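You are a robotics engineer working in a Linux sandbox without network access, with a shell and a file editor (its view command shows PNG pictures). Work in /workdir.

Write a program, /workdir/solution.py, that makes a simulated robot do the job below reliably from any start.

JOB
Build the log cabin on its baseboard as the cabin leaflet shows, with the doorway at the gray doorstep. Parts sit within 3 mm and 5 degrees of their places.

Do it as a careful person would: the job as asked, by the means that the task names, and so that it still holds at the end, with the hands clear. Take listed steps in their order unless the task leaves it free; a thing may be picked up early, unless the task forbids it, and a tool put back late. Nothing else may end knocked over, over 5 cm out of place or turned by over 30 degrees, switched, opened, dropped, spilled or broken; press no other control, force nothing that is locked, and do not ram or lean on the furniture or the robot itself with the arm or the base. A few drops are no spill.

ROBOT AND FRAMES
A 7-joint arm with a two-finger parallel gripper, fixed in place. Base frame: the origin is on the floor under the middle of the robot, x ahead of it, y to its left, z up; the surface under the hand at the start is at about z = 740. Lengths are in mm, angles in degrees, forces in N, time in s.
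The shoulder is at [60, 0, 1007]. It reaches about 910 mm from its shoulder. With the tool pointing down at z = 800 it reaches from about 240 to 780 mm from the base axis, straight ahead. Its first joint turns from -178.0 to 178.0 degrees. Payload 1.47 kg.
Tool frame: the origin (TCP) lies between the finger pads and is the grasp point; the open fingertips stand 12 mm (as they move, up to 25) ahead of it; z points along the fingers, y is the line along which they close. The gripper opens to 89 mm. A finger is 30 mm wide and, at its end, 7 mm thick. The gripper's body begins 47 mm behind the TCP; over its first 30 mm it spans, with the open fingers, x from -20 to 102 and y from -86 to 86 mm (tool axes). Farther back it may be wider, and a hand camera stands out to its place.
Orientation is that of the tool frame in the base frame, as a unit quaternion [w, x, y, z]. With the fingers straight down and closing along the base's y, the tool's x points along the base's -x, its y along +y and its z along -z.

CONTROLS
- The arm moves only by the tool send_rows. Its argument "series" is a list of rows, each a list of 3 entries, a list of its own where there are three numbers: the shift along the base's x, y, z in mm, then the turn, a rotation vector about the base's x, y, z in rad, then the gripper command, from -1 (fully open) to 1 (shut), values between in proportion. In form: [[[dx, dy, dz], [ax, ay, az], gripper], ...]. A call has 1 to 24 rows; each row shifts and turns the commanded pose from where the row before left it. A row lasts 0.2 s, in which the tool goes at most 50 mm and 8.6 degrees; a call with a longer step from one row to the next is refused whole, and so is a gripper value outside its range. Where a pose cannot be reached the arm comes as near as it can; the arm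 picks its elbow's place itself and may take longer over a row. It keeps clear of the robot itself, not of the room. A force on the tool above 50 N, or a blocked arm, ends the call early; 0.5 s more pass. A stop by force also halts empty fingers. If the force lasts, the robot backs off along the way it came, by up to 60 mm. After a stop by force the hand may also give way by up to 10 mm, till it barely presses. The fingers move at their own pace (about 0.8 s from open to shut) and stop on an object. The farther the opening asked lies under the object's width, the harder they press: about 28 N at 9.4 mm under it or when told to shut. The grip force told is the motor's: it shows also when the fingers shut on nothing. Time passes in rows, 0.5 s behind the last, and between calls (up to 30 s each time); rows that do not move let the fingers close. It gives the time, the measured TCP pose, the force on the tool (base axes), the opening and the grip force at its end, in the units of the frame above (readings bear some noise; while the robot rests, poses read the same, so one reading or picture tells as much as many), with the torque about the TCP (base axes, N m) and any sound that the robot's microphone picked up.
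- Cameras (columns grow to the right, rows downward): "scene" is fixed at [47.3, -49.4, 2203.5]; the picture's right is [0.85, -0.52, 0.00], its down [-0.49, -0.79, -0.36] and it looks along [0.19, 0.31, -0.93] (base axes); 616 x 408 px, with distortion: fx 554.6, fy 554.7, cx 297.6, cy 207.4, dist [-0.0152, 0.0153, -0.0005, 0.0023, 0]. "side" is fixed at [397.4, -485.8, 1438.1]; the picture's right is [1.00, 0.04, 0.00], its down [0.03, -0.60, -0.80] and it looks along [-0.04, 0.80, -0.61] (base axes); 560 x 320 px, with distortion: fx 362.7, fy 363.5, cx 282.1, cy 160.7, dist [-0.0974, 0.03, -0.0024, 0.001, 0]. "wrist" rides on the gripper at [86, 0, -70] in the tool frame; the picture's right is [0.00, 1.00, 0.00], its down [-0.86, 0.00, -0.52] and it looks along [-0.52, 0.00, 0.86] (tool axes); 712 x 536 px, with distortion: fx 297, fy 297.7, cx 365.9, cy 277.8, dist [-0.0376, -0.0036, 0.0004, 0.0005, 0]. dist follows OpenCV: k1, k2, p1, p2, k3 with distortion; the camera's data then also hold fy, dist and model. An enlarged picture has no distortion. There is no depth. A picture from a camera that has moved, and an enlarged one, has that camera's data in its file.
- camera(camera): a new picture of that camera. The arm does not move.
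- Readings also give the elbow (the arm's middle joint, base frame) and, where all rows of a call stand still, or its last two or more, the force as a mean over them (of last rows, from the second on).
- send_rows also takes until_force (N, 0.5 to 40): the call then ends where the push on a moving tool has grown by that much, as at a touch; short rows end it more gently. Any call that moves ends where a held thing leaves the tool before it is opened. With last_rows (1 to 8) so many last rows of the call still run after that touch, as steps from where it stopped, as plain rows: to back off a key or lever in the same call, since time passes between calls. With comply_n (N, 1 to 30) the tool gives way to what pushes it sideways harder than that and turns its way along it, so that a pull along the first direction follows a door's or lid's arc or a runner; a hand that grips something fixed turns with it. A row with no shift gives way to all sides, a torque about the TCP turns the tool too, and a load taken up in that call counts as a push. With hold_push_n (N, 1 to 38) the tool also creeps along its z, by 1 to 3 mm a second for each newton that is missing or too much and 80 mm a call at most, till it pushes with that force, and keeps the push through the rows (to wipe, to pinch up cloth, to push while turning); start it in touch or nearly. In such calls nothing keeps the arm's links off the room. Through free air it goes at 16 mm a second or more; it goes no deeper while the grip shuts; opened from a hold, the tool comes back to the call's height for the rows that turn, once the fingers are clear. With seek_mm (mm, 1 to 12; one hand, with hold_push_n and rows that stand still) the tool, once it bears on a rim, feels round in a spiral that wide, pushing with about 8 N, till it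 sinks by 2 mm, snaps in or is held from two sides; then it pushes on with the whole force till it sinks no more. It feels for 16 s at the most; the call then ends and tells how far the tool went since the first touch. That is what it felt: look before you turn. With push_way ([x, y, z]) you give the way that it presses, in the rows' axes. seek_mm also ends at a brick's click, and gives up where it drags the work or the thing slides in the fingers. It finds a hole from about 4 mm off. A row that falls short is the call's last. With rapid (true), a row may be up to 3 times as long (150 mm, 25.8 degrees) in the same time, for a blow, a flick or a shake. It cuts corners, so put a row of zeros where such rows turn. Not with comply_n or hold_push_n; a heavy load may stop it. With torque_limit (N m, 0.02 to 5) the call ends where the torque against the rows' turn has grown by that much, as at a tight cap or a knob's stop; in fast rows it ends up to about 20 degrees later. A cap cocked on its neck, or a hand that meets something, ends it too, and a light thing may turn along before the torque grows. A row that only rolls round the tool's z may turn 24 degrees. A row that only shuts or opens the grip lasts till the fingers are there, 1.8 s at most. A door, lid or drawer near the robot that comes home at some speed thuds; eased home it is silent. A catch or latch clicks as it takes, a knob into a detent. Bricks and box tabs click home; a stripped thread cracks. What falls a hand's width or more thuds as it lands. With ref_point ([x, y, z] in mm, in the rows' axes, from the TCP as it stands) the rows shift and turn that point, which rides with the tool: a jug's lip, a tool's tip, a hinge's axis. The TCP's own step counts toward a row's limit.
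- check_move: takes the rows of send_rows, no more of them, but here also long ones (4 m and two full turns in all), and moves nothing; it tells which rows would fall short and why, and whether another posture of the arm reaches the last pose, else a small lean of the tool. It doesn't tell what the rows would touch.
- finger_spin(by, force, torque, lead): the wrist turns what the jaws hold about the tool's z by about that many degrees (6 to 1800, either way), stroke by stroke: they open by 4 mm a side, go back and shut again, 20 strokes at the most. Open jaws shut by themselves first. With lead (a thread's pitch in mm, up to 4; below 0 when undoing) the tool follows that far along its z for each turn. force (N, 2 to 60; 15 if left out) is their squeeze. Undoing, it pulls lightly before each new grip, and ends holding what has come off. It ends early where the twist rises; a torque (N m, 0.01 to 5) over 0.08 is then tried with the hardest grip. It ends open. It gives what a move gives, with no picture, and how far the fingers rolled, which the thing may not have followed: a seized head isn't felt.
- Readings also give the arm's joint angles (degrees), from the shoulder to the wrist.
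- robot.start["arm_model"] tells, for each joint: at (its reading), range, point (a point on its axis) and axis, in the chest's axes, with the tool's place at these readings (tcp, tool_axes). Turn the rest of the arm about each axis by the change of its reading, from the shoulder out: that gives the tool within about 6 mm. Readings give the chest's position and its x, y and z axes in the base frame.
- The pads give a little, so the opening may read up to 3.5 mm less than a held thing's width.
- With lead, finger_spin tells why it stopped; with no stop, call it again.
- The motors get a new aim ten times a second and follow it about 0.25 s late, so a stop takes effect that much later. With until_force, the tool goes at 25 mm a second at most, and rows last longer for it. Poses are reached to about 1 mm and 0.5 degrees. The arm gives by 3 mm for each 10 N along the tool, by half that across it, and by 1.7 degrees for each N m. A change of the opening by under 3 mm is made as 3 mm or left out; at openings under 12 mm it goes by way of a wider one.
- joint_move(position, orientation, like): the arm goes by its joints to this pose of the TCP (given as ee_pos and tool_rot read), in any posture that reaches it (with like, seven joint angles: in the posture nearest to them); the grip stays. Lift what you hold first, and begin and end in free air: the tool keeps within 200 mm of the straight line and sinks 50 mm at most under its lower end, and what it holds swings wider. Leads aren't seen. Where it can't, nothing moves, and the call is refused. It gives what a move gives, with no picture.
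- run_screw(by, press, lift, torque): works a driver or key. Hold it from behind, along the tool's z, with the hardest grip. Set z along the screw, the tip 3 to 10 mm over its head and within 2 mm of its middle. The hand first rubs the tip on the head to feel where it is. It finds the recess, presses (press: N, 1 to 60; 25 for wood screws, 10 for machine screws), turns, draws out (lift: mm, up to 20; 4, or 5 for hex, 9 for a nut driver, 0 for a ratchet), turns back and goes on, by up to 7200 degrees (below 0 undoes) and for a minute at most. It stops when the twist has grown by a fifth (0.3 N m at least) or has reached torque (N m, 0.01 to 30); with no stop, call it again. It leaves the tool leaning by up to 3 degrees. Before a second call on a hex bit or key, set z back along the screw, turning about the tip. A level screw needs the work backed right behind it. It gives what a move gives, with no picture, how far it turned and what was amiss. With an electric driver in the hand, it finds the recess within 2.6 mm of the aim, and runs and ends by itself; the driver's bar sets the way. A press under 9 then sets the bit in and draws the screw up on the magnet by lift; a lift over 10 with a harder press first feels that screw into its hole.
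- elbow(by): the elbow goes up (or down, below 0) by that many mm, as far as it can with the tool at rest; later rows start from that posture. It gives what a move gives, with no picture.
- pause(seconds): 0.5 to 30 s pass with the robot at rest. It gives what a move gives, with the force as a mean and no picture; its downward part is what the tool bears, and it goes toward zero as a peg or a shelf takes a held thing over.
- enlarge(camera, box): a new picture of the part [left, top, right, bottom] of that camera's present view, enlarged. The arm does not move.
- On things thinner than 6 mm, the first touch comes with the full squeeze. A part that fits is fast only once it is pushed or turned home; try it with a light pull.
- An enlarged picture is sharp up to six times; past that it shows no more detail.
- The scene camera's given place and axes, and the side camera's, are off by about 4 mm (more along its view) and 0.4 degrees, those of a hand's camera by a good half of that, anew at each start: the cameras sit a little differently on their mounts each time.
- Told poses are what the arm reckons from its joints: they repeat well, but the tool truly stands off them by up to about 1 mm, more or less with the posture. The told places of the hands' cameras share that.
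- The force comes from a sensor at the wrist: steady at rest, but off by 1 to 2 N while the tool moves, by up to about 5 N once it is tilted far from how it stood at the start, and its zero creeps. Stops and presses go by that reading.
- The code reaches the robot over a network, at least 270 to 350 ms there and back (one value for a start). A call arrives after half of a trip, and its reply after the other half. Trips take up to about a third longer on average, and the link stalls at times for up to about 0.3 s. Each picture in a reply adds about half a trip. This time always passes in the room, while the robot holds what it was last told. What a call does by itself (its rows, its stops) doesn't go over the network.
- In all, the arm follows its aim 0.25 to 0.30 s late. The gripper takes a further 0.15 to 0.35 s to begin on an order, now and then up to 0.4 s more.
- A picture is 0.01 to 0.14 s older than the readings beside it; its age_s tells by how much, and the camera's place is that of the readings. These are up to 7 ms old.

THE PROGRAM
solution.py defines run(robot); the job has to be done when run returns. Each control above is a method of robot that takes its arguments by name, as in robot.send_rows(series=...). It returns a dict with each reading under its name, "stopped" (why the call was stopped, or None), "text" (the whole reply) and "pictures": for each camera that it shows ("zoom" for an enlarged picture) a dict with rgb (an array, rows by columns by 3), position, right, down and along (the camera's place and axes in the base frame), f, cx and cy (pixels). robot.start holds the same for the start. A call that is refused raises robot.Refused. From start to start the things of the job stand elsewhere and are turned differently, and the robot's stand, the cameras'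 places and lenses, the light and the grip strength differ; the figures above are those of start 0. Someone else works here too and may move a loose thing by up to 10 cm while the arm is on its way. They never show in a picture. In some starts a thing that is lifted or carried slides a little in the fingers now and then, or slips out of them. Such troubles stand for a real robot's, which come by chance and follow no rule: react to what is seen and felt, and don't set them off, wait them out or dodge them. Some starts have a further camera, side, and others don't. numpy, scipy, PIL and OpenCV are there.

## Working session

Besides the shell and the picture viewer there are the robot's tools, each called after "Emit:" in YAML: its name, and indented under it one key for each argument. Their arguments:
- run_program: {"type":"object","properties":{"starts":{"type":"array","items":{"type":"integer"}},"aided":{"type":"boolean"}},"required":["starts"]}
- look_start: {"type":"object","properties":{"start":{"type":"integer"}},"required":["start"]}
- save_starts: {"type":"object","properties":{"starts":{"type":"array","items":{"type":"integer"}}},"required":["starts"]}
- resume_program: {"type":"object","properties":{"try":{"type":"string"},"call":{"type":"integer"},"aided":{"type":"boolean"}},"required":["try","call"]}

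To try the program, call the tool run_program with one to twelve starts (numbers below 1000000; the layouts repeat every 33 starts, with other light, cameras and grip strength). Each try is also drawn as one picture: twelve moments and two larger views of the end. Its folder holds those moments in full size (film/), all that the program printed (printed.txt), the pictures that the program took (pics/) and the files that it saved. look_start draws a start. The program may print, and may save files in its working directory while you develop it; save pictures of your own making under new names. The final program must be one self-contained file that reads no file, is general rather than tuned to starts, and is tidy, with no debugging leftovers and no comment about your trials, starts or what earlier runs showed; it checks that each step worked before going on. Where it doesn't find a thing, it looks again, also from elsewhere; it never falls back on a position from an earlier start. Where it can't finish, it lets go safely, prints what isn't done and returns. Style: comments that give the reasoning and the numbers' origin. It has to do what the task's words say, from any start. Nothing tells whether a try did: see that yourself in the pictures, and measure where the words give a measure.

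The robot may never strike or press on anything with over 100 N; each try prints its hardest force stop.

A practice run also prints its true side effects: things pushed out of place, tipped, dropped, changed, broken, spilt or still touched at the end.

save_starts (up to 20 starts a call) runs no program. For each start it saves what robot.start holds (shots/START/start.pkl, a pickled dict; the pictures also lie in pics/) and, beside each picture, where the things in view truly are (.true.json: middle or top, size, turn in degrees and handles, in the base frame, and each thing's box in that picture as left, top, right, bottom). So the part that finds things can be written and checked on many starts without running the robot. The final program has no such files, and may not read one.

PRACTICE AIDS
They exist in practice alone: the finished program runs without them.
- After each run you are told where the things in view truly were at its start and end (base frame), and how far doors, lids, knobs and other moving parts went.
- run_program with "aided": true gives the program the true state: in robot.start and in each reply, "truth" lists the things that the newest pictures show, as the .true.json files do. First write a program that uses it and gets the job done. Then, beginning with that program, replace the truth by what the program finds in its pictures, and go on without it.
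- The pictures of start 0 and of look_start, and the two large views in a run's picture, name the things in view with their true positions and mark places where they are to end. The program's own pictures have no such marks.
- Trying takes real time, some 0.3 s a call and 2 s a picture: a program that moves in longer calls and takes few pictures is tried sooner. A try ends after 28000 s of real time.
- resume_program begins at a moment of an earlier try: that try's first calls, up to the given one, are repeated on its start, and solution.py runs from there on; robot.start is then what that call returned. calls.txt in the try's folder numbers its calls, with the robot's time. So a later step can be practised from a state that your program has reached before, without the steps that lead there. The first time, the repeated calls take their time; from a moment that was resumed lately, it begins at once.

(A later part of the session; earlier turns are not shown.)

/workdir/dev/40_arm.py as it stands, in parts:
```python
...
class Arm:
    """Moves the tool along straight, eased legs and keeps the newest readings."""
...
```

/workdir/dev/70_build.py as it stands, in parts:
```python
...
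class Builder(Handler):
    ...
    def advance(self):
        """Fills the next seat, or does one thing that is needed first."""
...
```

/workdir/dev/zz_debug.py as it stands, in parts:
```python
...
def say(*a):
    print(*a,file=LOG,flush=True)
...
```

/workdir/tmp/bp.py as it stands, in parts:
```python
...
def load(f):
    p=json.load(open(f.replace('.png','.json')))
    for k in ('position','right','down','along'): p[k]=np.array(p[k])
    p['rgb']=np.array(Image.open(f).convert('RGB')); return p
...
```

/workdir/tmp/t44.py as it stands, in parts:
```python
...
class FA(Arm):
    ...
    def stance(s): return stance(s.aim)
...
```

```bash
cd /workdir; L=runs/036_start19/log.txt; grep -n "blocked" $L; n=$(grep -n "blocked" $L | head -1 | cut -d: -f1); sed -n "$((n-25)),$((n+25))p" $L | cut -c1-220; sed -n 445,456p runs/036_start19/calls.txt | cut -c1-300
```

```text
74:   ! 451 send_rows stopped in row 10: the arm was blocked (arm near the robot's body); the commanded pose is now the measured one [1.3, 0.0, -2.1]
75:TROUBLE With 9 parts to go: stopped in row 10: the arm was blocked (arm near the robot's body); the commanded pose is now the measured one.
321  examine long [ 91.3 748.8 759. ] yaw 135.0 pitch 0.0 roll 0.0 m 0.60
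330  pick long [ 91.9 748.7 759. ] yaw 135.1 pitch 0.0 roll 0.0 m 0.32 hold [-7.7  0.  21.6] lean 10 open 26.4 -> 14.3
334  line_up dhold [-0.15, -0.29, 0.05, 0.0, -0.2, -0.02] m 0.67 dbase [0.19, 0.02, 0.02] m 0.64
   h 1.1 True
347 == back long log of course 4 off 0.18 [-0.4 -0.4  0.2 -0.2  0.1  0. ] m 0.77 t 615
347 fetch left doorway log of course 4
353  examine door [187. 611. 759.] yaw 12.4 pitch -0.0 roll -0.0 m 0.64
362  pick door [186.9 611.  759. ] yaw 12.3 pitch -0.0 roll -0.0 m 0.64 hold [13.   0.  17.7] lean 0 open 26.4 -> 14.3
365  line_up dhold [0.88, -0.32, -0.27, -0.01, 0.22, -0.03] m 0.65 dbase [0.11, -0.23, -0.3] m 0.73
   h -0.1 True
377 == left doorway log of course 4 off 0.32 [ 0.9  0.2  0.4  0.   0.5 -0.4] m 0.72 t 668
377 fetch right doorway log of course 4
384  examine door [247.1 692.4 759. ] yaw -134.9 pitch -0.0 roll 0.0 m 0.71
393  pick door [247.1 692.4 759. ] yaw -134.9 pitch -0.0 roll 0.0 m 0.43 hold [12.   0.  18.1] lean 10 open 26.4 -> 14.3
397  line_up dhold [-0.19, -0.22, -0.07, -0.0, 0.42, -0.09] m 0.58 dbase [-0.32, -0.11, 0.1] m 0.78
   h 0.7 True
410 == right doorway log of course 4 off 0.39 [-0.3 -1.1  0.4 -0.1  0.4  0. ] m 0.73 t 732
410 fetch left end log of course 5
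418  examine end [  4.2 708.4 759. ] yaw 135.0 pitch 0.0 roll 0.0 m 0.54
427  pick end [  4.2 708.4 759. ] yaw 135.0 pitch 0.0 roll 0.0 m 0.40 hold [ 0.   0.  17.7] lean 0 open 34.4 -> 14.3
430  line_up dhold [-0.34, -0.26, -0.24, -0.0, 0.25, -0.09] m 0.58 dbase [0.4, -0.35, 0.04] m 0.57
   h 0.1 True
443 == left end log of course 5 off 0.09 [-0.2 -0.1  0.   0.2  0.1  0.2] m 0.74 t 788
443 fetch right end log of course 5
449  examine end [-97.3 729.8 750. ] yaw 44.2 pitch 0.0 roll -0.0 m 0.65
   ! 451 send_rows stopped in row 10: the arm was blocked (arm near the robot's body); the commanded pose is now the measured one [1.3, 0.0, -2.1]
TROUBLE With 9 parts to go: stopped in row 10: the arm was blocked (arm near the robot's body); the commanded pose is now the measured one.
453 fetch right end log of course 5
460  examine end [-97.3 729.8 750. ] yaw 44.1 pitch 0.0 roll -0.0 m 0.66
469  pick end [-97.1 729.4 750. ] yaw 44.5 pitch 0.0 roll -0.0 m 0.72 hold [-2.  -0.  30.5] lean 20 open 26.4 -> 14.3
472  line_up dhold [0.01, -0.1, 0.57, 0.03, -0.54, -0.11] m 0.71 dbase [-0.29, -0.38, -0.02] m 0.77
   h -0.8 True
485 == right end log of course 5 off 0.36 [-1.1  0.1  0.1 -0.1  0.  -0.1] m 0.72 t 860
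485 fetch back long log of course 6
493  examine long [123.  780.6 759. ] yaw 135.0 pitch 0.0 roll 0.0 m 0.61
502  pick long [123.  780.6 759. ] yaw 135.0 pitch 0.0 roll 0.0 m 0.38 hold [-24.2   0.   31.5] lean 20 open 26.4 -> 14.3
506  line_up dhold [0.53, -0.21, -0.5, -0.01, 1.14, -0.04] m 0.57 dbase [0.27, 0.03, 0.0] m 0.68
   h 1.8 True
520 == back long log of course 6 off 0.24 [ 0.6 -0.4  0.2 -0.1  0.1  0. ] m 0.77 t 924
520 fetch front long log of course 6
528  examine long [154.7 812.6 759. ] yaw 135.0 pitch 0.0 roll 0.0 m 0.62
539  pick long [154.6 812.5 759. ] yaw 134.8 pitch 0.0 roll 0.0 m 0.69 hold [13.9 -0.  43.6] lean 45 open 26.4 -> 14.3
547  put long [185.5 445.  749.8] yaw -45.0 pitch -0.2 roll -0.3 m 0.69
547 fetch front long log of course 6
554  examine long [185.1 445.  750. ] yaw 135.1 pitch 0.0 roll -0.0 m 0.55
563  pick long [184.9 444.7 750. ] yaw 135.1 pitch 0.0 roll -0.0 m 0.60 hold [-7.   0.  17.7] lean 0 open 34.4 -> 14.3
568  line_up dhold [1.21, -0.28, -0.74, -0.0, 0.61, -0.02] m 0.69 dbase [0.0, 0.01, 0.04] m 0.77
   h -0.4 True
583 == front long log of course 6 off 0.26 [ 0.3 -0.7  0.2 -0.1  0.1 -0.1] m 0.73 t 1044
583 fetch left gable of course 7
591  examine gable [536.7 359.2 774.9] yaw 135.8 pitch 0.0 roll -0.0 m 0.61
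445 792.8 s pause
446 793.1 s enlarge
447 795.8 s send_rows
448 797.1 s pause
449 797.5 s enlarge
450 799.6 s send_rows
451 802.6 s send_rows
452 803.9 s pause
453 805.3 s pause
454 808.3 s send_rows
455 809.7 s elbow
456 811.1 s pause
```

```bash
cd /workdir; cat dev/zz_debug.py
```

```text
# ======================= DEV ONLY
import pickle, time, traceback
np.set_printoptions(precision=1,suppress=True,linewidth=200)
LOG=open('log.txt','w')
def say(*a):
    print(*a,file=LOG,flush=True)
def desc(b):
    T=b.T; return '%s %s yaw %.1f pitch %.1f roll %.1f m %.2f'%(b.kind,b.middle.round(1),heading(T[:3,0]),math.degrees(math.asin(np.clip(T[2,0],-1,1))),math.degrees(math.atan2(T[2,1],T[2,2])),b.match)
def overlay(view,bodies,others=(),s=1.0,gam=0.7):
    im=cv2.resize((255*(view.rgb.clip(0,255)/255)**gam).astype('u1'),None,fx=s,fy=s,interpolation=cv2.INTER_CUBIC)
    for b in bodies:
        e=Edges(b,view,list(bodies)+list(others),1.5)
        if not e.count: continue
        g,w=e.pull(np.zeros(e.count),0.4)
        for u,ww,su in zip(view.project(e.at)[0],w,e.sure):
            c=((0,255,0) if su else (0,255,255)) if ww>.4 else ((255,0,0) if su else (255,0,255))
            cv2.circle(im,tuple(int(x) for x in ((u+.5)*s-.5)*16),16,c,-1,cv2.LINE_AA,4)
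    return im
class Counting:
    def __init__(s,r): s.r=r; s.n=0; s.start=r.start; s.Refused=r.Refused; s.last=r.start; s.pics={}
    def __getattr__(s,k):
        f=getattr(s.r,k)
        def g(**kw):
            s.n+=1; j0=s.last.get('joint angles'); out=f(**kw); s.last=out
            if out.get('stopped') and 'as much as was asked' not in out['stopped']: say('   !',s.n,k,out['stopped'],out.get('contact_force'))
            if k=='send_rows' and VERBOSE: say(s.n,out['text'][:VERBOSE])
            if k=='joint_move': say('   unwind',s.n,j0,out['joint angles'],out['text'][:60])
            if 'sound' in out and out['sound']: say('   sound',s.n,out['sound'])
            return out
        return g
def wrap_method(cls,name,after):
    f=getattr(cls,name)
    def g(self,*a,**k):
        r=f(self,*a,**k); after(self,r,*a,**k); return r
    setattr(cls,name,g)
def state(self):
    w=self.world; pk=lambda L:[(b.kind,b.T,b.shape.points if b.kind=='lump' else None) for b in L]
    return dict(n=self.robot.n,mount=self.mount,cast=self.cast,bias=self.arm.bias,aim=self.arm.aim,asked=self.arm.asked,table=w.table,base=w.base.T,
        placed=pk(w.placed),seats=[SEATS.index(b.seat) for b in w.placed],loose=pk(w.loose),boards=pk(w.boards),lumps=pk(w.lumps),rails=pk(w.rails),drifts=[b.drift for b in w.placed],lens=(self.lens.f,self.lens.centre))
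def world_of(S):
    w=World.__new__(World); w.table=S['table']; w.base=Body('base',S['base']); w.misses=[]; w.grid=Grid(w.table @ shift(z=4), *TABLE / 2 - 12, 3.0)
    for k in ('placed','loose','boards','lumps','rails'): setattr(w,k,[Body(a,T,None if P is None else Shape([('table',P)])) for a,T,P in S.get(k,[])])
    for b,d in zip(w.placed,S.get('drifts',[])): b.drift=d
    for b,k in zip(w.placed,S.get('seats',range(20))): b.seat=SEATS[k]
    w.base.match=1
    return w
def revive(robot,S):
    global RESUMED; RESUMED=1
    self=Builder.__new__(Builder); robot.n=S['n']; self.robot=robot
    a=self.arm=Arm.__new__(Arm); a.robot=robot; a.readings=robot.start; a.bias=S['bias']; a.aim=S['aim'] if np.linalg.norm((a.pose-S['aim'])[:3,3])<3 else a.pose; a.asked=S['asked']
    self.lens=View.__new__(View); self.lens.f,self.lens.centre=S['lens']
    self.mount,self.cast,self.world,self.held,self.hold=S['mount'],S['cast'],world_of(S),None,None
    self.surveys=1; self.mapped=True; self.checked=True; self.settings=collections.Counter()
    return self
VERBOSE=0; RESUME=None; TEST=None
def a_shot(self,v,*a): v.n=self.robot.n; self.views=getattr(self,'views',[])[-3:]+[v]
wrap_method(Scout,'shot',a_shot)
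def a_map(self,r):
    w=self.world; say(self.robot.n,'map',desc(w.base),'mount',twist(self.mount).round(2).tolist(),'tz %.1f'%w.table[2,3],'boards',len(w.boards),'lumps',len(w.lumps),'rails',len(w.rails),{k:sum(b.kind==k for b in w.loose) for k in TWINS})
wrap_method(Scout,'map_table',a_map)
wrap_method(Scout,'examine',lambda s,r,b:say(s.robot.n,' examine',desc(r)))
wrap_method(Handler,'pick',lambda s,r,g,**k:say(s.robot.n,' pick',desc(g.body),'hold',twist(g.hold@turn(x=180))[:3],'lean %.0f'%angle_between(g.T[:3,2],-UP),'open %.1f -> %.1f'%(g.opening,s.arm.opening)))
wrap_method(Handler,'put',lambda s,r,p:say(s.robot.n,' put',desc(s.world.loose[-1])))
wrap_method(Handler,'shove',lambda s,r,a,*b:say(s.robot.n,' shove',a[:3,3],b[-1][:3,3]))
_stock=Scout.take_stock
def take_stock(self):
    pickle.dump(state(self),open('k%04d.pkl'%self.robot.n,'wb')); say(self.robot.n,' stock: missing',dict(self.world.missing),'surplus',dict(self.world.surplus))
    _stock(self); w=self.world
    say(self.robot.n,' stock done: missing',dict(w.missing),'surplus',dict(w.surplus),[desc(b) for b in w.loose if w.on_base(b) or w.raised(b)])
Scout.take_stock=take_stock
_send=Arm.send
def send(self,poses,**k):
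    j0=self.readings['joint angles']; s0=self.stance
    r=_send(self,poses,**k)
    if r and 'short' in r: say('   short: from',s0,j0,'\n   to',stance(poses[-1]),'strain %.2f'%max(map(strain,poses)),'\n   at',self.stance,self.readings['joint angles'],self.readings['contact_force'])
    if r and 'left the tool' in r: say('   SLIP at',self.pose[:3,3],'t %.1f'%self.readings['clock'],'since grip %.1f'%(self.readings['clock']-getattr(self,'tgrip',0)),'opening',self.opening)
    if k.get('until_force')==4 and getattr(self,'target',None) is not None:
        say('   h %.1f'%(self.pose-self.target)[2,3],bool(r)); self.target=None
    return r
Arm.send=send
def a_grip(s,r,o):
    if o==0: s.tgrip=s.readings['clock']
wrap_method(Arm,'grip',a_grip)
_line_up=Builder.line_up
def line_up(self,*a):
    h,b,n=self.hold,self.world.base.T,getattr(self,'views',[None])[-1]
    try:
        self.arm.target=_line_up(self,*a); return self.arm.target
    finally:
        if self.held and self.views[-1] is not n:
            say(self.robot.n,' line_up dhold',twist(shift(z=-15)@self.hold@inv(h)@shift(z=15)).round(2).tolist(),'m %.2f'%self.held.match,'dbase',twist(inv(b)@self.world.base.T)[[0,1,5]].round(2).tolist(),'m %.2f'%self.world.base.match)
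            v=self.views[-1]; self.held.T=v.tool@self.hold
            cv2.imwrite('o%04d.jpg'%v.n,overlay(v,self.world.cabin+[self.held])[...,::-1])
Builder.line_up=line_up
def a_mis(s,r,b,seat):
    d=twist(inv(s.world.base.T@seat.T)@min((b.T@t for t in TWINS[b.kind]),key=lambda T:np.linalg.norm(T-s.world.base.T@seat.T)))
    say(s.robot.n,'==',seat.name,'off %.2f'%share_of_tolerance(r),d,'m %.2f'%b.match,'t %.0f'%s.arm.readings['clock'])
    for v in s.views[-2:]: cv2.imwrite('o%04d.jpg'%v.n,overlay(v,[b],s.world.cabin)[...,::-1])
wrap_method(Builder,'misfit',a_mis)
_advance=Builder.advance
def advance(self):
    pickle.dump(state(self),open('s%04d.pkl'%self.robot.n,'wb')); say(self.robot.n,'fetch',self.undone[0].name if self.undone else 'nothing')
    return _advance(self)
Builder.advance=advance
_print=print
def print(*a,**k):
    if not k: _print('TROUBLE' if 'to go' in a[0] else 'PRINT',*a,file=LOG,flush=True)
    _print(*a,**k)
_run=run
def run(robot):
    try:
        if RESUME:
            import base64; b=revive(Counting(robot),pickle.loads(base64.b64decode(RESUME)))
            if TEST: TEST(b)
            else: b.build(); b.retire(); say('undone',[s.name for s in b.undone])
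        elif TEST:
            b=Builder(Counting(robot)); b.map_table(); pickle.dump(state(b),open('s%04d.pkl'%b.robot.n,'wb')); TEST(b)
        else: _run(Counting(robot))
        say('END')
    except Exception: say(traceback.format_exc()); print(traceback.format_exc()[-200:])
wrap_method(Handler,'drag',lambda s,r,a,b:say(s.robot.n,' drag',a[:3,3],b[:3,3],s.arm.readings['text'][:0]))
```

```bash
cd /workdir; cat dev/res.sh; cat dev/mk.sh; ls runs/036_start19 | grep -E "^s0(4|5)"; cat tmp/chaos.py; grep -A3 "short: from" runs/036_start{14,19,20,18}/log.txt | cut -c1-260
```

```text
#!/bin/bash
# usage: res.sh runs/NNN_startS call [extra files] -> solution.py that resumes from the saved state
cd /workdir; f=$(printf "%s/s%04d.pkl" $1 $2); shift; shift
echo "RESUME='$(base64 -w0 $f)'" > tmp/resume.py; dev/mk.sh dev/zz_debug.py tmp/resume.py "$@"
#!/bin/bash
# usage: mk.sh [extra files] -> solution.py
cd /workdir && cat dev/[0-9][0-9]_*.py "$@" > solution.py
s0410.pkl
s0443.pkl
s0453.pkl
s0485.pkl
s0520.pkl
s0547.pkl
s0583.pkl
CH_P=0.7; CH_KINDS=("gable","slat")
_set_in=Builder.set_in
def set_in(self,seat,pose):
    if not hasattr(self,'chaos'):
        self.chaos=set(); self.rng=np.random.default_rng(int(abs(self.world.base.T[0,3]*1000))+CH_SEED)
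    if seat.name not in self.chaos and (CH_KINDS is None or seat.kind in CH_KINDS):
        self.chaos.add(seat.name)
        if self.rng.random()<CH_P:
            T=self.line_up(pose); A=self.arm.aim
            if self.rng.random()<.5: G=blend(A,shift(z=22)@T,self.rng.uniform(0,1))
            else:
                p=carry(self.world.base.T,[self.rng.uniform(-90,90),self.rng.uniform(-55,55),0]); G=A.copy(); G[:2,3]=p[:2]
                G=eased(shift(z=15)@G); G=posed(stance(G)+[0,0,0,self.rng.uniform(-40,40),0,0])
            if strain(G)<.9 and self.room(G)>3: self.travel(G)
            say(self.robot.n,'DROP',seat.name,carry(inv(self.world.base.T)@self.arm.pose,self.hold[:3,3]))
            self.arm.grip(self.width+14); self.arm.settle(); self.arm.move(shift(z=25)@self.arm.aim); self.arm.grip(0.0)
            raise Trouble('chaos drop')
    return _set_in(self,seat,pose)
Builder.set_in=set_in
CH_SEED=0
runs/036_start14/log.txt:   short: from [468.9 490.  887.4 -41.1  -9.7   8.5] [45.4, 54.0, 10.5, 48.0, -7.6, 91.3, 94.4] 
runs/036_start14/log.txt-   to [475.1 497.  928.3 -41.1  -9.7   8.5] strain 1.22 
runs/036_start14/log.txt-   at [473.4 494.3 920.8 -41.2  -9.6   8.4] [47.4, 61.3, 9.7, 29.2, -7.7, 102.6, 93.3] [0.5, -0.6, -0.1]
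runs/036_start14/log.txt-TROUBLE With 4 parts to go: the arm fell short.
--
runs/036_start14/log.txt:   short: from [451.2 471.  901.6 -41.4 -12.4  11.4] [49.0, 50.8, 2.1, 50.8, -0.6, 95.3, 91.9] 
runs/036_start14/log.txt-   to [459.5 480.  941.8 -41.4 -12.4  11.4] strain 1.21 
runs/036_start14/log.txt-   at [458.5 478.7 936.3 -41.4 -12.3  11.4] [49.8, 62.2, 0.9, 24.4, 0.0, 110.1, 91.6] [0.6, -0.4, 0.0]
runs/036_start14/log.txt-TROUBLE With 2 parts to go: the arm fell short.
--
runs/036_start19/log.txt:   short: from [378.6 530.4 885.2 -42.7 -12.3  11.7] [49.2, 54.0, 18.3, 49.7, -9.9, 94.2, 105.6] 
runs/036_start19/log.txt-   to [387.1 539.2 925.4 -42.7 -12.3  11.7] strain 1.21 
runs/036_start19/log.txt-   at [385.8 537.7 917.9 -42.5 -11.9  11.9] [54.4, 66.4, 16.2, 20.5, -10.4, 110.1, 103.6] [0.7, -1.4, 0.7]
runs/036_start19/log.txt-TROUBLE With 4 parts to go: the arm fell short.
--
runs/036_start20/log.txt:   short: from [380.  528.8 923.1 -42.8 -14.4  13.7] [54.7, 68.6, 18.4, 15.8, -12.3, 115.4, 103.6] 
runs/036_start20/log.txt-   to [ 365.7  474.  1066.6   58.7    4.7    7.6] strain 1.14 
runs/036_start20/log.txt-   at [376.6 516.8 959.9 -17.6  -9.9  12.2] [57.2, 74.7, 13.6, -3.6, -8.3, 123.8, 76.4] [-0.1, -0.6, -0.4]
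runs/036_start20/log.txt:   short: from [376.6 516.8 959.9 -17.6  -9.9  12.2] [57.2, 74.7, 13.6, -3.6, -8.3, 123.8, 76.4] 
runs/036_start20/log.txt-   to [ 365.7  474.  1066.6   58.7    4.7    7.6] strain 0.78 
runs/036_start20/log.txt-   at [377.7 515.6 965.6 -13.7  -9.6  12.1] [56.9, 73.9, 13.6, -3.1, -8.2, 123.9, 72.5] [-0.1, -0.4, -0.1]
runs/036_start20/log.txt:   short: from [377.7 515.6 965.6 -13.7  -9.6  12.1] [56.9, 73.9, 13.6, -3.1, -8.2, 123.9, 72.5] 
runs/036_start20/log.txt-   to [ 365.7  474.  1066.6   58.7    4.7    7.6] strain 0.78 
runs/036_start20/log.txt-   at [377.8 515.3 971.7  -9.9  -8.8  12.4] [56.8, 73.7, 13.9, -3.7, -7.9, 124.1, 68.7] [-0.4, -0.6, -0.1]
runs/036_start20/log.txt:   short: from [377.8 515.3 971.7  -9.9  -8.8  12.4] [56.8, 73.7, 13.9, -3.7, -7.9, 124.1, 68.7] 
runs/036_start20/log.txt-   to [ 338.2  451.1 1080.    58.3   -0.    -0. ] strain 0.73 
runs/036_start20/log.txt-   at [377.7 514.5 977.2  -7.1  -8.8  11.9] [56.8, 72.8, 13.7, -3.2, -8.1, 124.2, 65.9] [-0.4, -0.4, -0.3]
runs/036_start20/log.txt-   unwind 703 [56.8, 72.8, 13.7, -3.2, -8.1, 124.2, 65.9] [54.3, 10.6, 4.6, 85.3, -0.7, 84.2, 0.5] clock: 1232.2
--
runs/036_start18/log.txt:   short: from [465.4 167.4 831.2  90.2  -0.4  -0.1] [31.5, 6.2, -9.0, 134.1, 1.2, 39.6, -68.4] 
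runs/036_start18/log.txt-   to [465.4 167.4 814.2  90.2  -0.4  -0.1] strain 0.00 
runs/036_start18/log.txt-   at [465.2 167.7 818.4  90.1   0.1  -0.4] [31.3, 8.0, -8.7, 134.7, 1.8, 37.0, -68.9] [-0.1, -0.5, 3.4]
runs/036_start18/log.txt-   h 0.3 True
```

```bash
cd /workdir; cat dev/35_world.py
```

```text
# ---------------------------------------------------------------- the table and what lies on it

TABLE = np.array([1280.0, 596.0])  # its sides, measured in the pictures
TABLE_Z = 740.0                    # as the task tells it; a touch makes it exact later
LEAFLET_LEAN = 30.0                # the leaflets lean back by 33 degrees or more
WOOD = ("log", "gable")
CELL = 4.0                         # of the lattice in which fallen parts are sought
SLIDING = [4, 4, 0.01, 0.01, 0.01, 3]      # the slack of a thing that only slides on the ground


def disc(cells):
    return cv2.getStructuringElement(cv2.MORPH_ELLIPSE, (int(cells) | 1,) * 2)


def blobs(mask, least):
    """The connected parts of a mask that have at least so many cells, largest first."""
    count, labels, stats, _ = cv2.connectedComponentsWithStats(mask.astype(np.uint8))
    order = sorted(range(1, count), key=lambda k: -stats[k, cv2.CC_STAT_AREA])
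    return [labels == k for k in order if stats[k, cv2.CC_STAT_AREA] >= least]


class Grid:
    """A level raster of points around the origin of T, on which pictures are laid flat."""

    def __init__(self, T, half_x, half_y, cell):
        x, y = np.meshgrid(np.arange(-half_x, half_x, cell), np.arange(-half_y, half_y, cell))
        self.T, self.cell = T, cell
        self.points = carry(T, np.stack([x, y, 0 * x], -1))

    def share(self, views, paints, hiding=(), spread=0.2):
        """How much each cell looks like one of the paints: a mean of the views, NaN if unseen."""
        total, count = np.zeros((2,) + self.points.shape[:2])
        for view in views:
            pixels = view.project(self.points)[0]
            seen = view.sees(self.points) & (view.sample(pixels, view.covered(hiding)) == 0)
            rgb = view.sample(pixels)[seen]
            tints = tint(rgb) - view.cast
            total[seen] += np.max([likeness(paint, tints, spread) for paint in paints], axis=0)
            count[seen] += 1
        return total / np.where(count > 0, count, np.nan)

    def footprint(self, bodies, spare=0.0):
        mask = np.zeros(self.points.shape[:2], np.uint8)
        back = inv(self.T)
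        for body in bodies:
            cells = (carry(back, body.points) - carry(back, self.points[0, 0]))[:, :2] / self.cell
            cv2.fillConvexPoly(mask, cv2.convexHull(cells.round().astype(np.int32)), 1)
        return cv2.dilate(mask, disc(2 * spare / self.cell)) > 0

    def rectangles(self, inside, around, sides, yaws):
        """Scores and frames, best first, of rectangles with much of one map in and one round them."""
        inner = (sides / self.cell).round().astype(int)
        outer, size = inner + 8, inside.shape[::-1]
        best, best_yaw = np.zeros((2,) + inside.shape)
        for yaw in yaws:
            M = cv2.getRotationMatrix2D(np.array(size) / 2, yaw, 1)
            sums = [cv2.boxFilter(cv2.warpAffine(image, M, size), -1, tuple(window),
                                  normalize=False, borderType=cv2.BORDER_CONSTANT)
                    for image, window in ((inside, inner), (around, outer), (around, inner))]
            score = sums[0] / inner.prod() + (sums[1] - sums[2]) / (outer.prod() - inner.prod())
            score = cv2.warpAffine(score, M, size, flags=cv2.WARP_INVERSE_MAP)
            best, best_yaw = np.maximum(best, score), np.where(score > best, yaw, best_yaw)
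        while True:
            cell = np.unravel_index(best.argmax(), best.shape)
            yield best[cell], shift(*self.points[cell]) @ turn(z=heading(self.T[:3, 0]) + best_yaw[cell])
            best[np.linalg.norm(self.points - self.points[cell], axis=2) < min(sides) - 10] = 0


def find_table(views):
    """The table's frame (x to the right, y away from the robot), or None."""
    grid = Grid(shift(z=TABLE_Z), 1400, 1400, 6.0)
    blue = (grid.share(views, ["table"], spread=0.14) > 0.8).astype(np.uint8)
    patches = blobs(cv2.morphologyEx(blue, cv2.MORPH_OPEN, disc(5)), 250)
    if not patches:
        return None
    cells = grid.points[np.any(patches, axis=0)]
    # The leaflets hide much of the back. The front edge is where most blue cells line up foremost.
    yaws = bearing(cells.mean(0)) + np.arange(-60, 60, 0.25)
    depths = np.array([cells @ level(yaw) for yaw in yaws])
    depths -= np.percentile(depths, 0.1, axis=1, keepdims=True)
    T = turn(z=yaws[np.clip(15 - depths, 0, 10).sum(1).argmax()] - 90)
    low, high = np.percentile(carry(inv(T), cells), [0.1, 99.9], axis=0)
    if (high - low)[0] < 0.7 * TABLE[0] or (high - low)[1] > 1.2 * TABLE[1]:
        return None
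    return T @ shift((low[0] + high[0]) / 2, low[1] - 3 + TABLE[1] / 2, TABLE_Z)


def base_guesses(views, table):
    """The two poses of the baseboard that fit the best green rectangle."""
    grid = Grid(table @ shift(z=BASE_H), *TABLE / 2, 3.0)
    green = np.nan_to_num(grid.share(views, ["base"]))
    slab = SHAPES["base"].corners[0]
    T = next(grid.rectangles(green, -green, np.ptp(slab, axis=0)[:2], np.arange(0.0, 180.0, 2.0)))[1]
    return [T @ turn(z=yaw) @ shift(y=-slab[:, 1].mean()) for yaw in (0, 180)]


def find_base(views, table):
    tries = [Body("base", T) for T in base_guesses(views, table)]
    for body in tries:
        fit([body], views, [6, 6, 4, 0.1, 0.1, 3], reach=(8, 4, 2))
    best = max(tries, key=lambda body: body.match)
    return best if best.match > 0.4 else None


def lying_poses(kind, step):
    """The ways in which a part can rest, with x along it, on ground at z = 0 or by a step in it."""
    if kind == "slat":
        return [shift(z=SLAT_H / 2), shift(z=SLAT_H / 2 + RAIL_H)]
    if kind == "gable":
        # It stands, lies flat, or leans on something.
        return [shift(z=LOG_H / 2)] + [shift(y=-side * 4, z=z) @ turn(x=-side * tilt) for side in
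                                       (-1, 1) for z, tilt in ((GABLE_W / 2, 90), (18, 60))]
    poses = [shift(z=LOG_H / 2), shift(z=LOG_W / 2) @ turn(x=90)]
    poses += [shift(z=LOG_H / 2) @ turn(x=roll) for roll in (-45, 45) if step]
    return poses + [turn(z=180) @ T for T in poses] if kind == "door" else poses


def best_bars(share, cell, kinds):
    """For each kind, the score, cell and angle of the bar that fits best into a map."""
    size = int(np.hypot(*share.shape)) + 2
    found = {kind: (-1.0,) for kind in kinds}
    for angle in np.arange(0.0, 180.0, 3.0):
        M = cv2.getRotationMatrix2D((share.shape[1] / 2, share.shape[0] / 2), angle, 1)
        M[:, 2] += (size - np.array(share.shape[::-1])) / 2
        turned = cv2.warpAffine(share.astype(np.float32), M, (size, size))

        def mean(length, width, along=0.0, across=0.0):
            window = int(length / cell) | 1, int(width / cell) | 1
            blurred = cv2.blur(turned, window, borderType=cv2.BORDER_CONSTANT)
            return np.roll(blurred, (round(across / cell), round(along / cell)), (0, 1))

        for kind in kinds:
            length, width = (SHAPES[kind].high - SHAPES[kind].low)[:2]
            # The bar is full, also near both its ends, and the paint stops at its ends and sides.
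            inside = np.minimum(*(mean(14, width - 4, s * (length / 2 - 9)) for s in (-1, 1)))
            beyond = np.maximum(*(mean(6, width - 4, s * (length / 2 + 8)) for s in (-1, 1)))
            beside = sum(mean(length, 4, 0, s * (width / 2 + 7)) for s in (-1, 1))
            score = 0.6 * mean(length - 4, width - 2) + 0.4 * inside - 0.35 * beyond - 0.15 * beside
            spot = np.unravel_index(score.argmax(), score.shape)
            if score[spot] > found[kind][0]:
                found[kind] = score[spot], cv2.invertAffineTransform(M) @ [*spot[::-1], 1], angle
    return found


def likely_poses(cells, votes, shape):
    """Poses in which a part covers the most votes: of many random tries, the best ones breed.

    Pictures from above leave a tall heap of votes over and under a part, into which it would
    also fit on end. So each of its axes gets its turn as the most upright one.
    """
    seeds = np.flatnonzero(votes >= 2)
    random = np.random.default_rng(0)
    inner = random.choice(shape.core, 120)
    weights = votes.flat[seeds] ** 3
    for axis in range(3) if len(seeds) >= 20 else ():
        turns = Rotation.from_quat(random.normal(size=(12000, 4)))
        turns = turns[abs(turns.as_matrix()[:, 2]).argmax(1) == axis]
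        turns = Rotation.concatenate([turns] * 3)
        places = (cells.reshape(-1, 3)[random.choice(seeds, len(turns), p=weights / weights.sum())]
                  - turns.apply(random.choice(inner, len(turns))))
        for spread in 8 * 0.85 ** np.arange(14):
            points = places[:, None] + inner @ turns.as_matrix().transpose(0, 2, 1)
            index = np.moveaxis((points - cells[0, 0, 0]) / CELL, -1, 0)
            order = np.argsort(-map_coordinates(votes, index, order=1, cval=-3).mean(1))
            best = frame(turns[order[0]].as_matrix(), places[order[0]])
            parents = order[:150].repeat(20)
            noise = random.normal(0, spread, (len(parents), 6)) * [2, 0.6, 0.6, 1.5, 0.8, 0.8]
            places = places[parents] + turns[parents].apply(noise[:, :3])
            turns = turns[parents] * Rotation.from_rotvec(noise[:, 3:], degrees=True)
        yield best


class World:
    """What is known of the things on the table."""

    def __init__(self, views, table, base):
        self.table, self.base = table.copy(), base
        self.table[2, 3] = base.T[2, 3] - BASE_H
        self.placed, self.loose, self.rails = [], [], []
        self.misses = []                       # tool poses at which a grip has failed
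        self.grid = Grid(self.table @ shift(z=4), *TABLE / 2 - 12, 3.0)
        self.boards = self._find_boards(views, self.grid)
        self.lumps = self._find_lumps(views, self.grid)

    def _find_boards(self, views, grid):
        """A board is a pale rectangle of known size with the table's blue round it."""
        pale = np.nan_to_num(grid.share(views, ("board", "slat") + WOOD, spread=0.15))
        blue = np.nan_to_num(grid.share(views, ["table"]))
        pale[grid.footprint([self.base])] = -1
        boards = []
        for score, T in grid.rectangles(pale - blue, blue, np.ptp(SHAPES["board"].points, axis=0)[:2],
                                        np.arange(-20.0, 20.1, 2.0)):
            if score < 0.8:
                return boards
            boards.append(Body("board", shift(z=-4) @ T))
            fit(boards[-1:], views, SLIDING, [self.base], reach=(8, 4, 2))

    def _find_lumps(self, views, grid):
        """Whatever else hides the table: the leaflets and the cloth. They get a leaflet's slope."""
        other = (grid.share(views, ["table"], spread=0.14) < 0.15) & (grid.share(views, WOOD) < 0.4)
        other = (other & ~grid.footprint(self.boards + [self.base], 12)).astype(np.uint8)
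        # Shadows are thin and go; the brown prints on a leaflet are holes and get filled.
        other = cv2.morphologyEx(other, cv2.MORPH_OPEN, disc(3))
        for patch in blobs(other, 3000 / grid.cell ** 2):
            outlines = cv2.findContours(patch.astype(np.uint8), cv2.RETR_EXTERNAL,
                                        cv2.CHAIN_APPROX_SIMPLE)[0]
            cv2.drawContours(other, outlines, -1, 1, cv2.FILLED)
        other = cv2.morphologyEx(other, cv2.MORPH_CLOSE, disc(5))
        other = cv2.dilate(cv2.morphologyEx(other, cv2.MORPH_OPEN, disc(7)), disc(3))
        lumps = []
        for patch in blobs(other, 3000 / grid.cell ** 2):
            cells = carry(inv(self.table), grid.points[patch])[:, :2].astype(np.float32)
            rim = cv2.approxPolyDP(cv2.convexHull(cells), 4.0, True)[:, 0]
            if len(rim) > 2:
                corners = [(x, y + z * math.tan(math.radians(LEAFLET_LEAN)), z)
                           for x, y in rim for z in (0, 300)]
                lumps.append(Body("lump", self.table, Shape([("table", corners)])))
        return lumps

    @property
    def cabin(self):
        return [self.base] + self.placed

    @property
    def obstacles(self):
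        return self.cabin + self.loose + self.lumps + self.rails

    @property
    def vacant(self):
        return [seat for seat in SEATS if all(body.seat is not seat for body in self.placed)]

    @property
    def wanted(self):
        return collections.Counter(seat.kind for seat in self.vacant)

    @property
    def missing(self):
        return self.wanted - collections.Counter(body.kind for body in self.loose)

    @property
    def surplus(self):
        return collections.Counter(body.kind for body in self.loose) - self.wanted

    @property
    def cabin_lost(self):
        return self.base.match < 0.25

    @property
    def topmost(self):
        """The built-in parts that no other holds down."""
        return [body for body in self.placed if body.kind == "slat"
                or all(other.T[2, 3] < body.T[2, 3] + 1 for other in self.touching(body))]

    def touching(self, body):
        points = carry(body.T, body.shape.at)
        return [other for other in self.placed if other.distance(points).min() < 1]

    def drift_under(self, seat):
        """How far the parts that cross under a seat were seen to be off their own seats."""
        drifts = [body.drift for body in self.touching(Body(seat.kind, self.base.T @ seat.T))
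                  if abs(seat.T[:3, 0] @ body.seat.T[:3, 0]) < 0.5]
        return np.mean(drifts or [np.zeros(3)], axis=0)

    def move_cabin(self, T):
        """Puts the baseboard at T, with all that is built on it."""
        change = T @ inv(self.base.T)
        for body in self.cabin:
            body.T = change @ body.T

    def infer_rails(self):
        """The rails look like the board that they are on, but the slats on them tell their place."""
        for body in self.loose:
            ground = self.ground(body.middle[None])[0]
            if body.kind == "slat" and abs(body.low[2] - ground - RAIL_H) < 1:
                self.rails.append(Body("rails", shift(*body.middle[:2], ground)
                                       @ turn(z=heading(body.T[:3, 1]))))

    def unseat(self, body):
        self.placed.remove(body)
        self.loose.append(body)
        return body

    def on_base(self, body):
        slab = self.base.shape.corners[0]
        local = carry(inv(self.base.T), body.middle)[:2]
        return ((local > slab.min(0)[:2]) & (local < slab.max(0)[:2])).all()

    def raised(self, body):
        """Does the part lie on others? A board's edge or a rail lifts it by 9 mm at most."""
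        under = body.middle[2] - abs(body.resting[:3, 2]) @ body.size / 2
        return under > self.ground(body.middle[None])[0] + 11

    def on_table(self, points, margin):
        return (abs(carry(inv(self.table), points)[..., :2]) < TABLE / 2 - margin).all()

    def ground(self, points):
        """The height of the table, a board or the baseboard under each point."""
        heights = np.full(len(points), self.table[2, 3])
        for body in self.boards + [self.base]:
            slab = body.shape.corners[0]
            local = carry(inv(body.T), points)[:, :2]
            over = ((local > slab.min(0)[:2]) & (local < slab.max(0)[:2])).all(1)
            heights[over] = body.T[2, 3] + slab[:, 2].max()
        return heights

    def clearance(self, points, skip=(), enough=15.0):
        """The least distance of the points from the table and all that is on it, up to `enough`."""
        low, high = points.min(0), points.max(0)
        least = min(enough, low[2] - self.table[2, 3])
        bodies = [body for body in self.boards + self.obstacles if body not in skip]
        lows, highs = np.array([(body.low, body.high) for body in bodies]).transpose(1, 0, 2)
        for k in np.flatnonzero(((low < highs + least) & (high > lows - least)).all(1)):
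            if least < 0:
                break
            near = ((points > lows[k] - least) & (points < highs[k] + least)).all(1)
            least = bodies[k].distance(points[near]).min(initial=least)
        return least

    def has_room(self, points, gap, but):
        """Are the points that far from all but the ground and that one part?"""
        return all(body.distance(points).min() > gap for body in self.obstacles
                   if body is not but and body.distance(points[:1])[0] < 250)

    def room_round(self, body):
        """How far the part's points are, on average, from the things that could hinder a grip."""
        points = carry(body.T, body.shape.at[::8])
        others = [other for other in self.obstacles if other is not body]
        return np.min([other.distance(points) for other in others], axis=0).clip(0, 60).mean()

    def discover(self, views, middle=None):
        """Adds the unknown parts that the views show, on the whole table or around a point."""
        # The pictures agree best at the height of the parts' tops.
        grid = Grid(self.table @ shift(z=16), *TABLE / 2 + 30, 2.0) if middle is None else \
            Grid(shift(*middle[:2], self.table[2, 3] + 16), 220, 220, 2.0)
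        # Paint that runs out of the pictures could be taken for a shorter part.
        seen = np.any([view.sees(grid.points) for view in views], axis=0).astype(np.uint8)
        rim = cv2.erode(seen, disc(5), borderValue=0) == 0
        new = []
        for paints in (("slat",), WOOD):
            kinds = [kind for kind in self.wanted if SHAPES[kind].paints[0] in paints]
            share = np.nan_to_num(grid.share(views, paints, self.placed + self.loose))
            share[grid.footprint(self.loose + self.placed, 3) | self._off_limits(grid)] = 0
            done = np.zeros(share.shape, bool)
            while kinds:
                patches = blobs((share > 0.45) & ~done, 450 / grid.cell ** 2)
                if not patches:
                    break
                whole = not rim[patches[0]].any()
                body = whole and self._explain(views, grid, share, patches[0], kinds)
                if body and self.admit(body):
                    new.append(body)
                    share[grid.footprint([body], 4)] = 0
                else:
                    done |= patches[0]
        return [body for body in new if body in self.loose]

    def admit(self, body):
        """Adds the part, unless it lies inside one that shows more of its outline."""
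        # Two logs that run right through each other share 4000 cubic mm.
        inside = [other for other in self.loose + self.placed
                  if other.near(body, 0) and body.overlap(other) > 2000]
        if any(other in self.placed or other.match * other.size[0] > body.match * body.size[0]
               for other in inside):
            return False
        self.loose = [other for other in self.loose if other not in inside] + [body]
        return True

    def _off_limits(self, grid):
        """Cells with prints or sills, which have the parts' colours."""
        flat = grid.points.copy()
        flat[..., 2] = self.table[2, 3] + 20
        local = carry(inv(self.base.T), flat)
        sills = (abs(local[..., 0]) < 100) & (abs(abs(local[..., 1]) - BAY_Y) < 12)
        away = (abs(carry(inv(self.table), flat)[..., :2]) > TABLE / 2 + [-18, 60]).any(-1)
        return np.any([sills, away] + [lump.distance(flat) < 0 for lump in self.lumps], axis=0)

    def _explain(self, views, grid, share, patch, kinds):
        """The part that best explains a patch of paint, or None."""
        rows, columns = np.nonzero(patch)
        top, left = max(rows.min() - 10, 0), max(columns.min() - 10, 0)
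        near = share * (cv2.dilate(patch.astype(np.uint8), disc(12 / grid.cell)) > 0)
        bars = best_bars(near[top:rows.max() + 10, left:columns.max() + 10], grid.cell, kinds)
        good = max(0.25, max(bar[0] for bar in bars.values()) - 0.15)
        tries = []
        for kind, (score, cell, angle) in bars.items():
            if score < good:
                continue
            middle = grid.points[0, 0] + grid.T[:3, :2] @ (grid.cell * (cell + [left, top]))
            bar = shift(*middle[:2]) @ turn(z=heading(grid.T[:3, 0]) + angle)
            half = SHAPES[kind].high[0] - 5
            ends = self.ground(carry(bar, [[-half, 0, 0], [0, 0, 0], [half, 0, 0]]))
            if ends[1] < ends.max():                           # it leans over a board's edge
                bar = bar @ shift(z=ends[::2].mean()) @ turn(
                    y=math.degrees((ends[0] - ends[2]) / (2 * half)))
            else:
                bar = bar @ shift(z=ends[1])
            close = [view for view in views if view.sees(bar[:3, 3], 20)]
            step = np.ptp(self.ground(carry(bar, [[0, -16, 0], [0, 16, 0]]))) > 0
            for pose in lying_poses(kind, step):
                body = Body(kind, bar @ pose)
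                flat = self.refit(body, close, reach=(8, 4, 2))
                # A short part, tilted, also fits a piece of a long one, but leaves paint over.
                covers = grid.footprint([body], 3)[patch].mean()
                tries.append((body.match + 0.3 * score + 0.4 * covers + 0.08 * flat, body))
        best = max(tries, key=lambda item: item[0], default=(0, None))[1]
        return best if best and best.match > 0.4 else None

    def refit(self, body, views, reach=(4, 2, 1.5)):
        """Fits a part's pose. Tells whether it lies flat on the ground, and then puts it just so."""
        roll = {"gable": 15, "slat": 3}.get(body.kind, 0.3)   # a log's roll hardly shows
        fit([body], views, [5, 5, 5, roll, 6, 6], self.cabin + self.loose, reach)
        lying = body.T @ body.resting
        flat = shift(*lying[:3, 3]) @ turn(z=heading(lying[:3, 0])) @ inv(body.resting)
        points = carry(flat, body.shape.points)
        under = self.ground(body.middle[None])[0]
        if lying[2, 2] < 0.99 or abs(lying[2, 0]) > 0.06 or self.ground(points).max() > under:
            return False
        for height in (under, under + RAIL_H) if body.kind == "slat" else (under,):
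            if abs(points[:, 2].min() - height) < 4:
                body.T = shift(z=height - points[:, 2].min()) @ flat
                fit([body], views, SLIDING, self.cabin + self.loose, reach[-2:], shift(*body.middle))
                return True
        return False

    def revise(self, views, middle):
        """Checks the parts that the views show in full, and adds new ones around a point."""
        for board in self.boards:
            fit([board], views, [3, 3, 0.01, 0.01, 0.01, 0.5], self.cabin + self.loose, (8, 4, 1.5))
        for body in list(self.loose):
            showing = [view for view in views if view.sees(body.points).all()]
            if len(showing) > 1:
                self.refit(body, showing)
                if body.match < 0.4:
                    self.loose.remove(body)
        return self.discover(views, middle)

    def relocate(self, views):
        """Finds the cabin anew, wherever it has been moved, in pictures of the whole table."""
        tries = []
        for T in [self.base.T] + base_guesses(views, self.table):
            self.move_cabin(T)
            fit(self.cabin, views, SLIDING, reach=(8, 4, 2))
            tries.append((self.base.match, self.base.T))
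        # The old place wins a tie, as a roof may hide the doorstep that tells front from back.
        self.base.match, T = max(tries, key=lambda item: item[0] + 0.1 * (item is tries[0]))
        self.move_cabin(T)

    def start_afresh(self, views):
        """Finds the cabin, the boards and the loose parts anew."""
        self.relocate(views)
        self.boards = max(self._find_boards(views, self.grid), self.boards, key=len)
        self.loose = []
        self.discover(views)

    def search(self, views, kind):
        """Adds a part that lies in any pose, as one that has fallen on the cabin or on others."""
        cells, votes = self._votes(views, SHAPES[kind].paints[0])
        tries = [Body(kind, self.table @ T) for T in likely_poses(cells, votes, SHAPES[kind])]
        for body in tries:
            close = [view for view in views if view.sees(body.middle, 20)]
            fit([body], close, [8, 8, 8, 12, 8, 8], self.cabin + self.loose, (8, 4, 2))
        for body in sorted(tries, key=lambda body: -body.match)[:2]:
            if self.confirm(body, [view for view in views if view.sees(body.middle, 20)]):
                return

    def confirm(self, body, views):
        """Fits a fallen part, whose roll and whose ends may have been mistaken; adds it if it shows."""
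        along, across = body.T[:3, 0], unit(np.cross(UP, body.T[:3, 0]))
        unrolled = frame(np.c_[along, across, np.cross(along, across)], carry(body.T, body.shape.weight))
        starts = [unrolled @ turn(z=flip) @ turn(x=roll) @ shift(*-body.shape.weight)
                  for roll in range(0, 360 if body.kind == "gable" else 180, 30)
                  for flip in ((0, 180) if body.kind == "door" else (0,))]
        others, tries = self.cabin + self.loose, []
        for body.T in [body.T] + starts:
            fit([body], views, [6, 6, 6, 10, 5, 5], others, (8, 4, 2))
            shared = sum(body.overlap(other) for other in self.cabin if other.near(body, 0))
            # Where the pictures hardly tell, a part is likeliest to be upright, as it fell.
            tries.append((body.match - 1e-4 * shared + 0.05 * body.T[2, 2] ** 2, body.T))
        body.T = max(tries, key=lambda item: item[0])[1]
        fit_along(body, views, [5, 5, 5, 5, 5, 5], others, None)
        self.refit(body, views)
        return body.match > 0.35 and self.admit(body)

    def _votes(self, views, paint):
        """Cells over the table, in its frame, and how much the pictures speak for a part in each.

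        A picture votes for a cell where it shows the paint and no known thing explains that, and
        against it where it shows something else and no known thing may be hiding the cell.
        """
        cells = np.stack(np.meshgrid(np.arange(-TABLE[0] / 2, TABLE[0] / 2, CELL),
                                     np.arange(-TABLE[1] / 2 - 40, TABLE[1] / 4, CELL),
                                     np.arange(-CELL / 2, 170, CELL), indexing="ij"), -1)
        points = carry(self.table, cells.reshape(-1, 3))
        votes = np.zeros(len(points))
        known = self.cabin + self.loose
        for view in views:
            rgb = cv2.GaussianBlur(view.rgb, (0, 0), 1.0)
            tints = tint(rgb) - view.cast
            like = likeness(paint, tints) > 0.35
            unsure = like | (rgb.max(2) < 40) | (view.covered(known, 1.5, WOOD + ("slat",)) > 0)
            # The two woods can be told apart only in good light.
            alike = [other for other in WOOD if paint in WOOD and other != paint]
            distinct = (rgb.max(2) > 60) & np.all([likeness(other, tints) < 0.2 for other in alike], 0)
            fresh = like & (view.covered(known, 2.5, [paint]) == 0) & (
                distinct | (view.covered(known, 2.5, alike) == 0))
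            seen = view.sees(points)
            column, row = view.project(points[seen])[0].round().astype(int).T
            votes[seen] += np.where(fresh, 1.0, np.where(unsure, 0.0, -1.5))[row, column]
        hopeful = np.flatnonzero(votes > -1)
        for body in self.boards + self.obstacles:
            votes[hopeful[body.distance(points[hopeful]) < -1]] = -3
        votes[points[:, 2] < self.table[2, 3]] = -3
        return cells, votes.clip(-3).reshape(cells.shape[:3])
```

```bash
cd /workdir; cat > tmp/t50.py <<'EOF'
VERBOSE=0
_s2=Arm.send
def send2(self,poses,**k):
    s0=self.stance; j0=self.readings['joint angles']
    r=_s2(self,poses,**k)
    say('  SEND',self.robot.n,len(poses),s0,'->',stance(poses[-1]),'strain %.2f'%max(map(strain,poses)),'\n      ',j0,'->',self.readings['joint angles'],'elbow',self.readings.get('elbow'),r, self.stance if r else '')
    if r: say(self.readings['text'])
    return r
Arm.send=send2
def TEST(b):
    try: b.advance()
    except Trouble as t: say('T',t)
EOF
dev/res.sh runs/036_start19 443 tmp/t50.py; python3 -c "
import pickle;d=pickle.load(open('shots/0/start.pkl','rb'));import pprint;pprint.pprint(d['arm_model'])"
```

```text
{'at': [44.76, -13.62, -6.63, 115.75, -1.57, 77.79, -141.32],
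 'axis': [[0.0, 0.0, 1.0],
          [-0.7042, 0.71, 0.0],
          [-0.1672, -0.1658, 0.9719],
          [-0.6198, 0.7843, 0.0272],
          [0.7633, 0.6105, -0.2115],
          [-0.6246, 0.781, 0.0004],
          [-0.0003, 0.0003, -1.0]],
 'point': [[60.0, 0.0, 0.0],
           [60.0, 0.0, 0.0],
           [11.0, -48.6, 284.8],
           [51.3, -17.2, 297.0],
           [326.8, 200.4, 300.3],
           [326.8, 200.4, 300.3],
           [386.1, 247.9, 203.3]],
 'range': [[-175.0, 175.0],
           [-116.0, 118.0],
           [-175.0, 175.0],
           [-3.0, 181.0],
           [-175.0, 175.0],
           [-95.0, 178.0],
           [-175.0, 175.0]],
 'slides': [False, False, False, False, False, False, False],
 'tcp': [386.1, 248.0, 53.5],
 'tool_axes': [[-1.0, 0.0005, 0.0003],
               [0.0005, 1.0, 0.0003],
               [-0.0003, 0.0003, -1.0]]}
```

Emit:
resume_program:
  try: "036_start19"
  call: 443

```text
start 19: the program ran to its end; ended at 803 s after 8 calls; force stops 0; side effects: none; picture: runs/037_start19/film.png
truly, at the start (base frame, mm): cabin baseboard middle [330.0, 495.0, 755.0], turned -43.0 degrees; end wall log middle [-59.0, 646.0, 759.0], turned -45.0 degrees; end wall log middle [45.0, 542.0, 759.0], turned -45.0 degrees; doorway log middle [187.0, 612.0, 759.0], turned -168.0 degrees; doorway log middle [247.0, 693.0, 759.0], turned 45.0 degrees; long wall log middle [60.0, 718.0, 759.0], turned -45.0 degrees; end wall log middle [-97.0, 730.0, 750.0], turned 44.0 degrees; end wall log middle [76.0, 574.0, 759.0], turned -45.0 degrees; doorway log middle [526.0, 82.0, 759.0], turned 26.0 degrees; doorway log middle [601.0, 128.0, 756.0], turned 160.0 degrees; long wall log middle [92.0, 750.0, 759.0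], turned -45.0 degrees; end wall log middle [5.0, 709.0, 759.0], turned -45.0 degrees; end wall log middle [108.0, 606.0, 759.0], turned -45.0 degrees; long wall log middle [124.0, 781.0, 759.0], turned -45.0 degrees; long wall log middle [156.0, 813.0, 759.0], turned -45.0 degrees; cabin gable middle [537.0, 360.0, 775.0], turned -44.0 degrees
truly, at the end (base frame, mm): cabin baseboard middle [330.0, 495.0, 755.0], turned -43.0 degrees; end wall log middle [390.0, 448.0, 790.0], turned -133.0 degrees; end wall log middle [279.0, 552.0, 771.0], turned -133.0 degrees; doorway log middle [267.0, 512.0, 800.0], turned -43.0 degrees; doorway log middle [351.0, 433.0, 800.0], turned 137.0 degrees; long wall log middle [360.0, 528.0, 780.0], turned 137.0 degrees; end wall log middle [-97.0, 730.0, 750.0], turned 44.0 degrees; end wall log middle [391.0, 449.0, 771.0], turned -133.0 degrees; doorway log middle [267.0, 511.0, 780.0], turned -42.0 degrees; doorway log middle [351.0, 433.0, 780.0], turned 137.0 degrees; long wall log middle [360.0, 528.0, 800.0], turned 137.0 degrees; end wall log middle [280.0, 552.0, 810.0], turned -132.0 degrees; end wall log middle [280.0, 552.0, 790.0], turned -133.0 degrees; long wall log middle [124.0, 781.0, 759.0], turned -45.0 degrees; long wall log middle [156.0, 813.0, 759.0], turned -45.0 degrees; cabin gable middle [537.0, 360.0, 775.0], turned -44.0 degrees
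```

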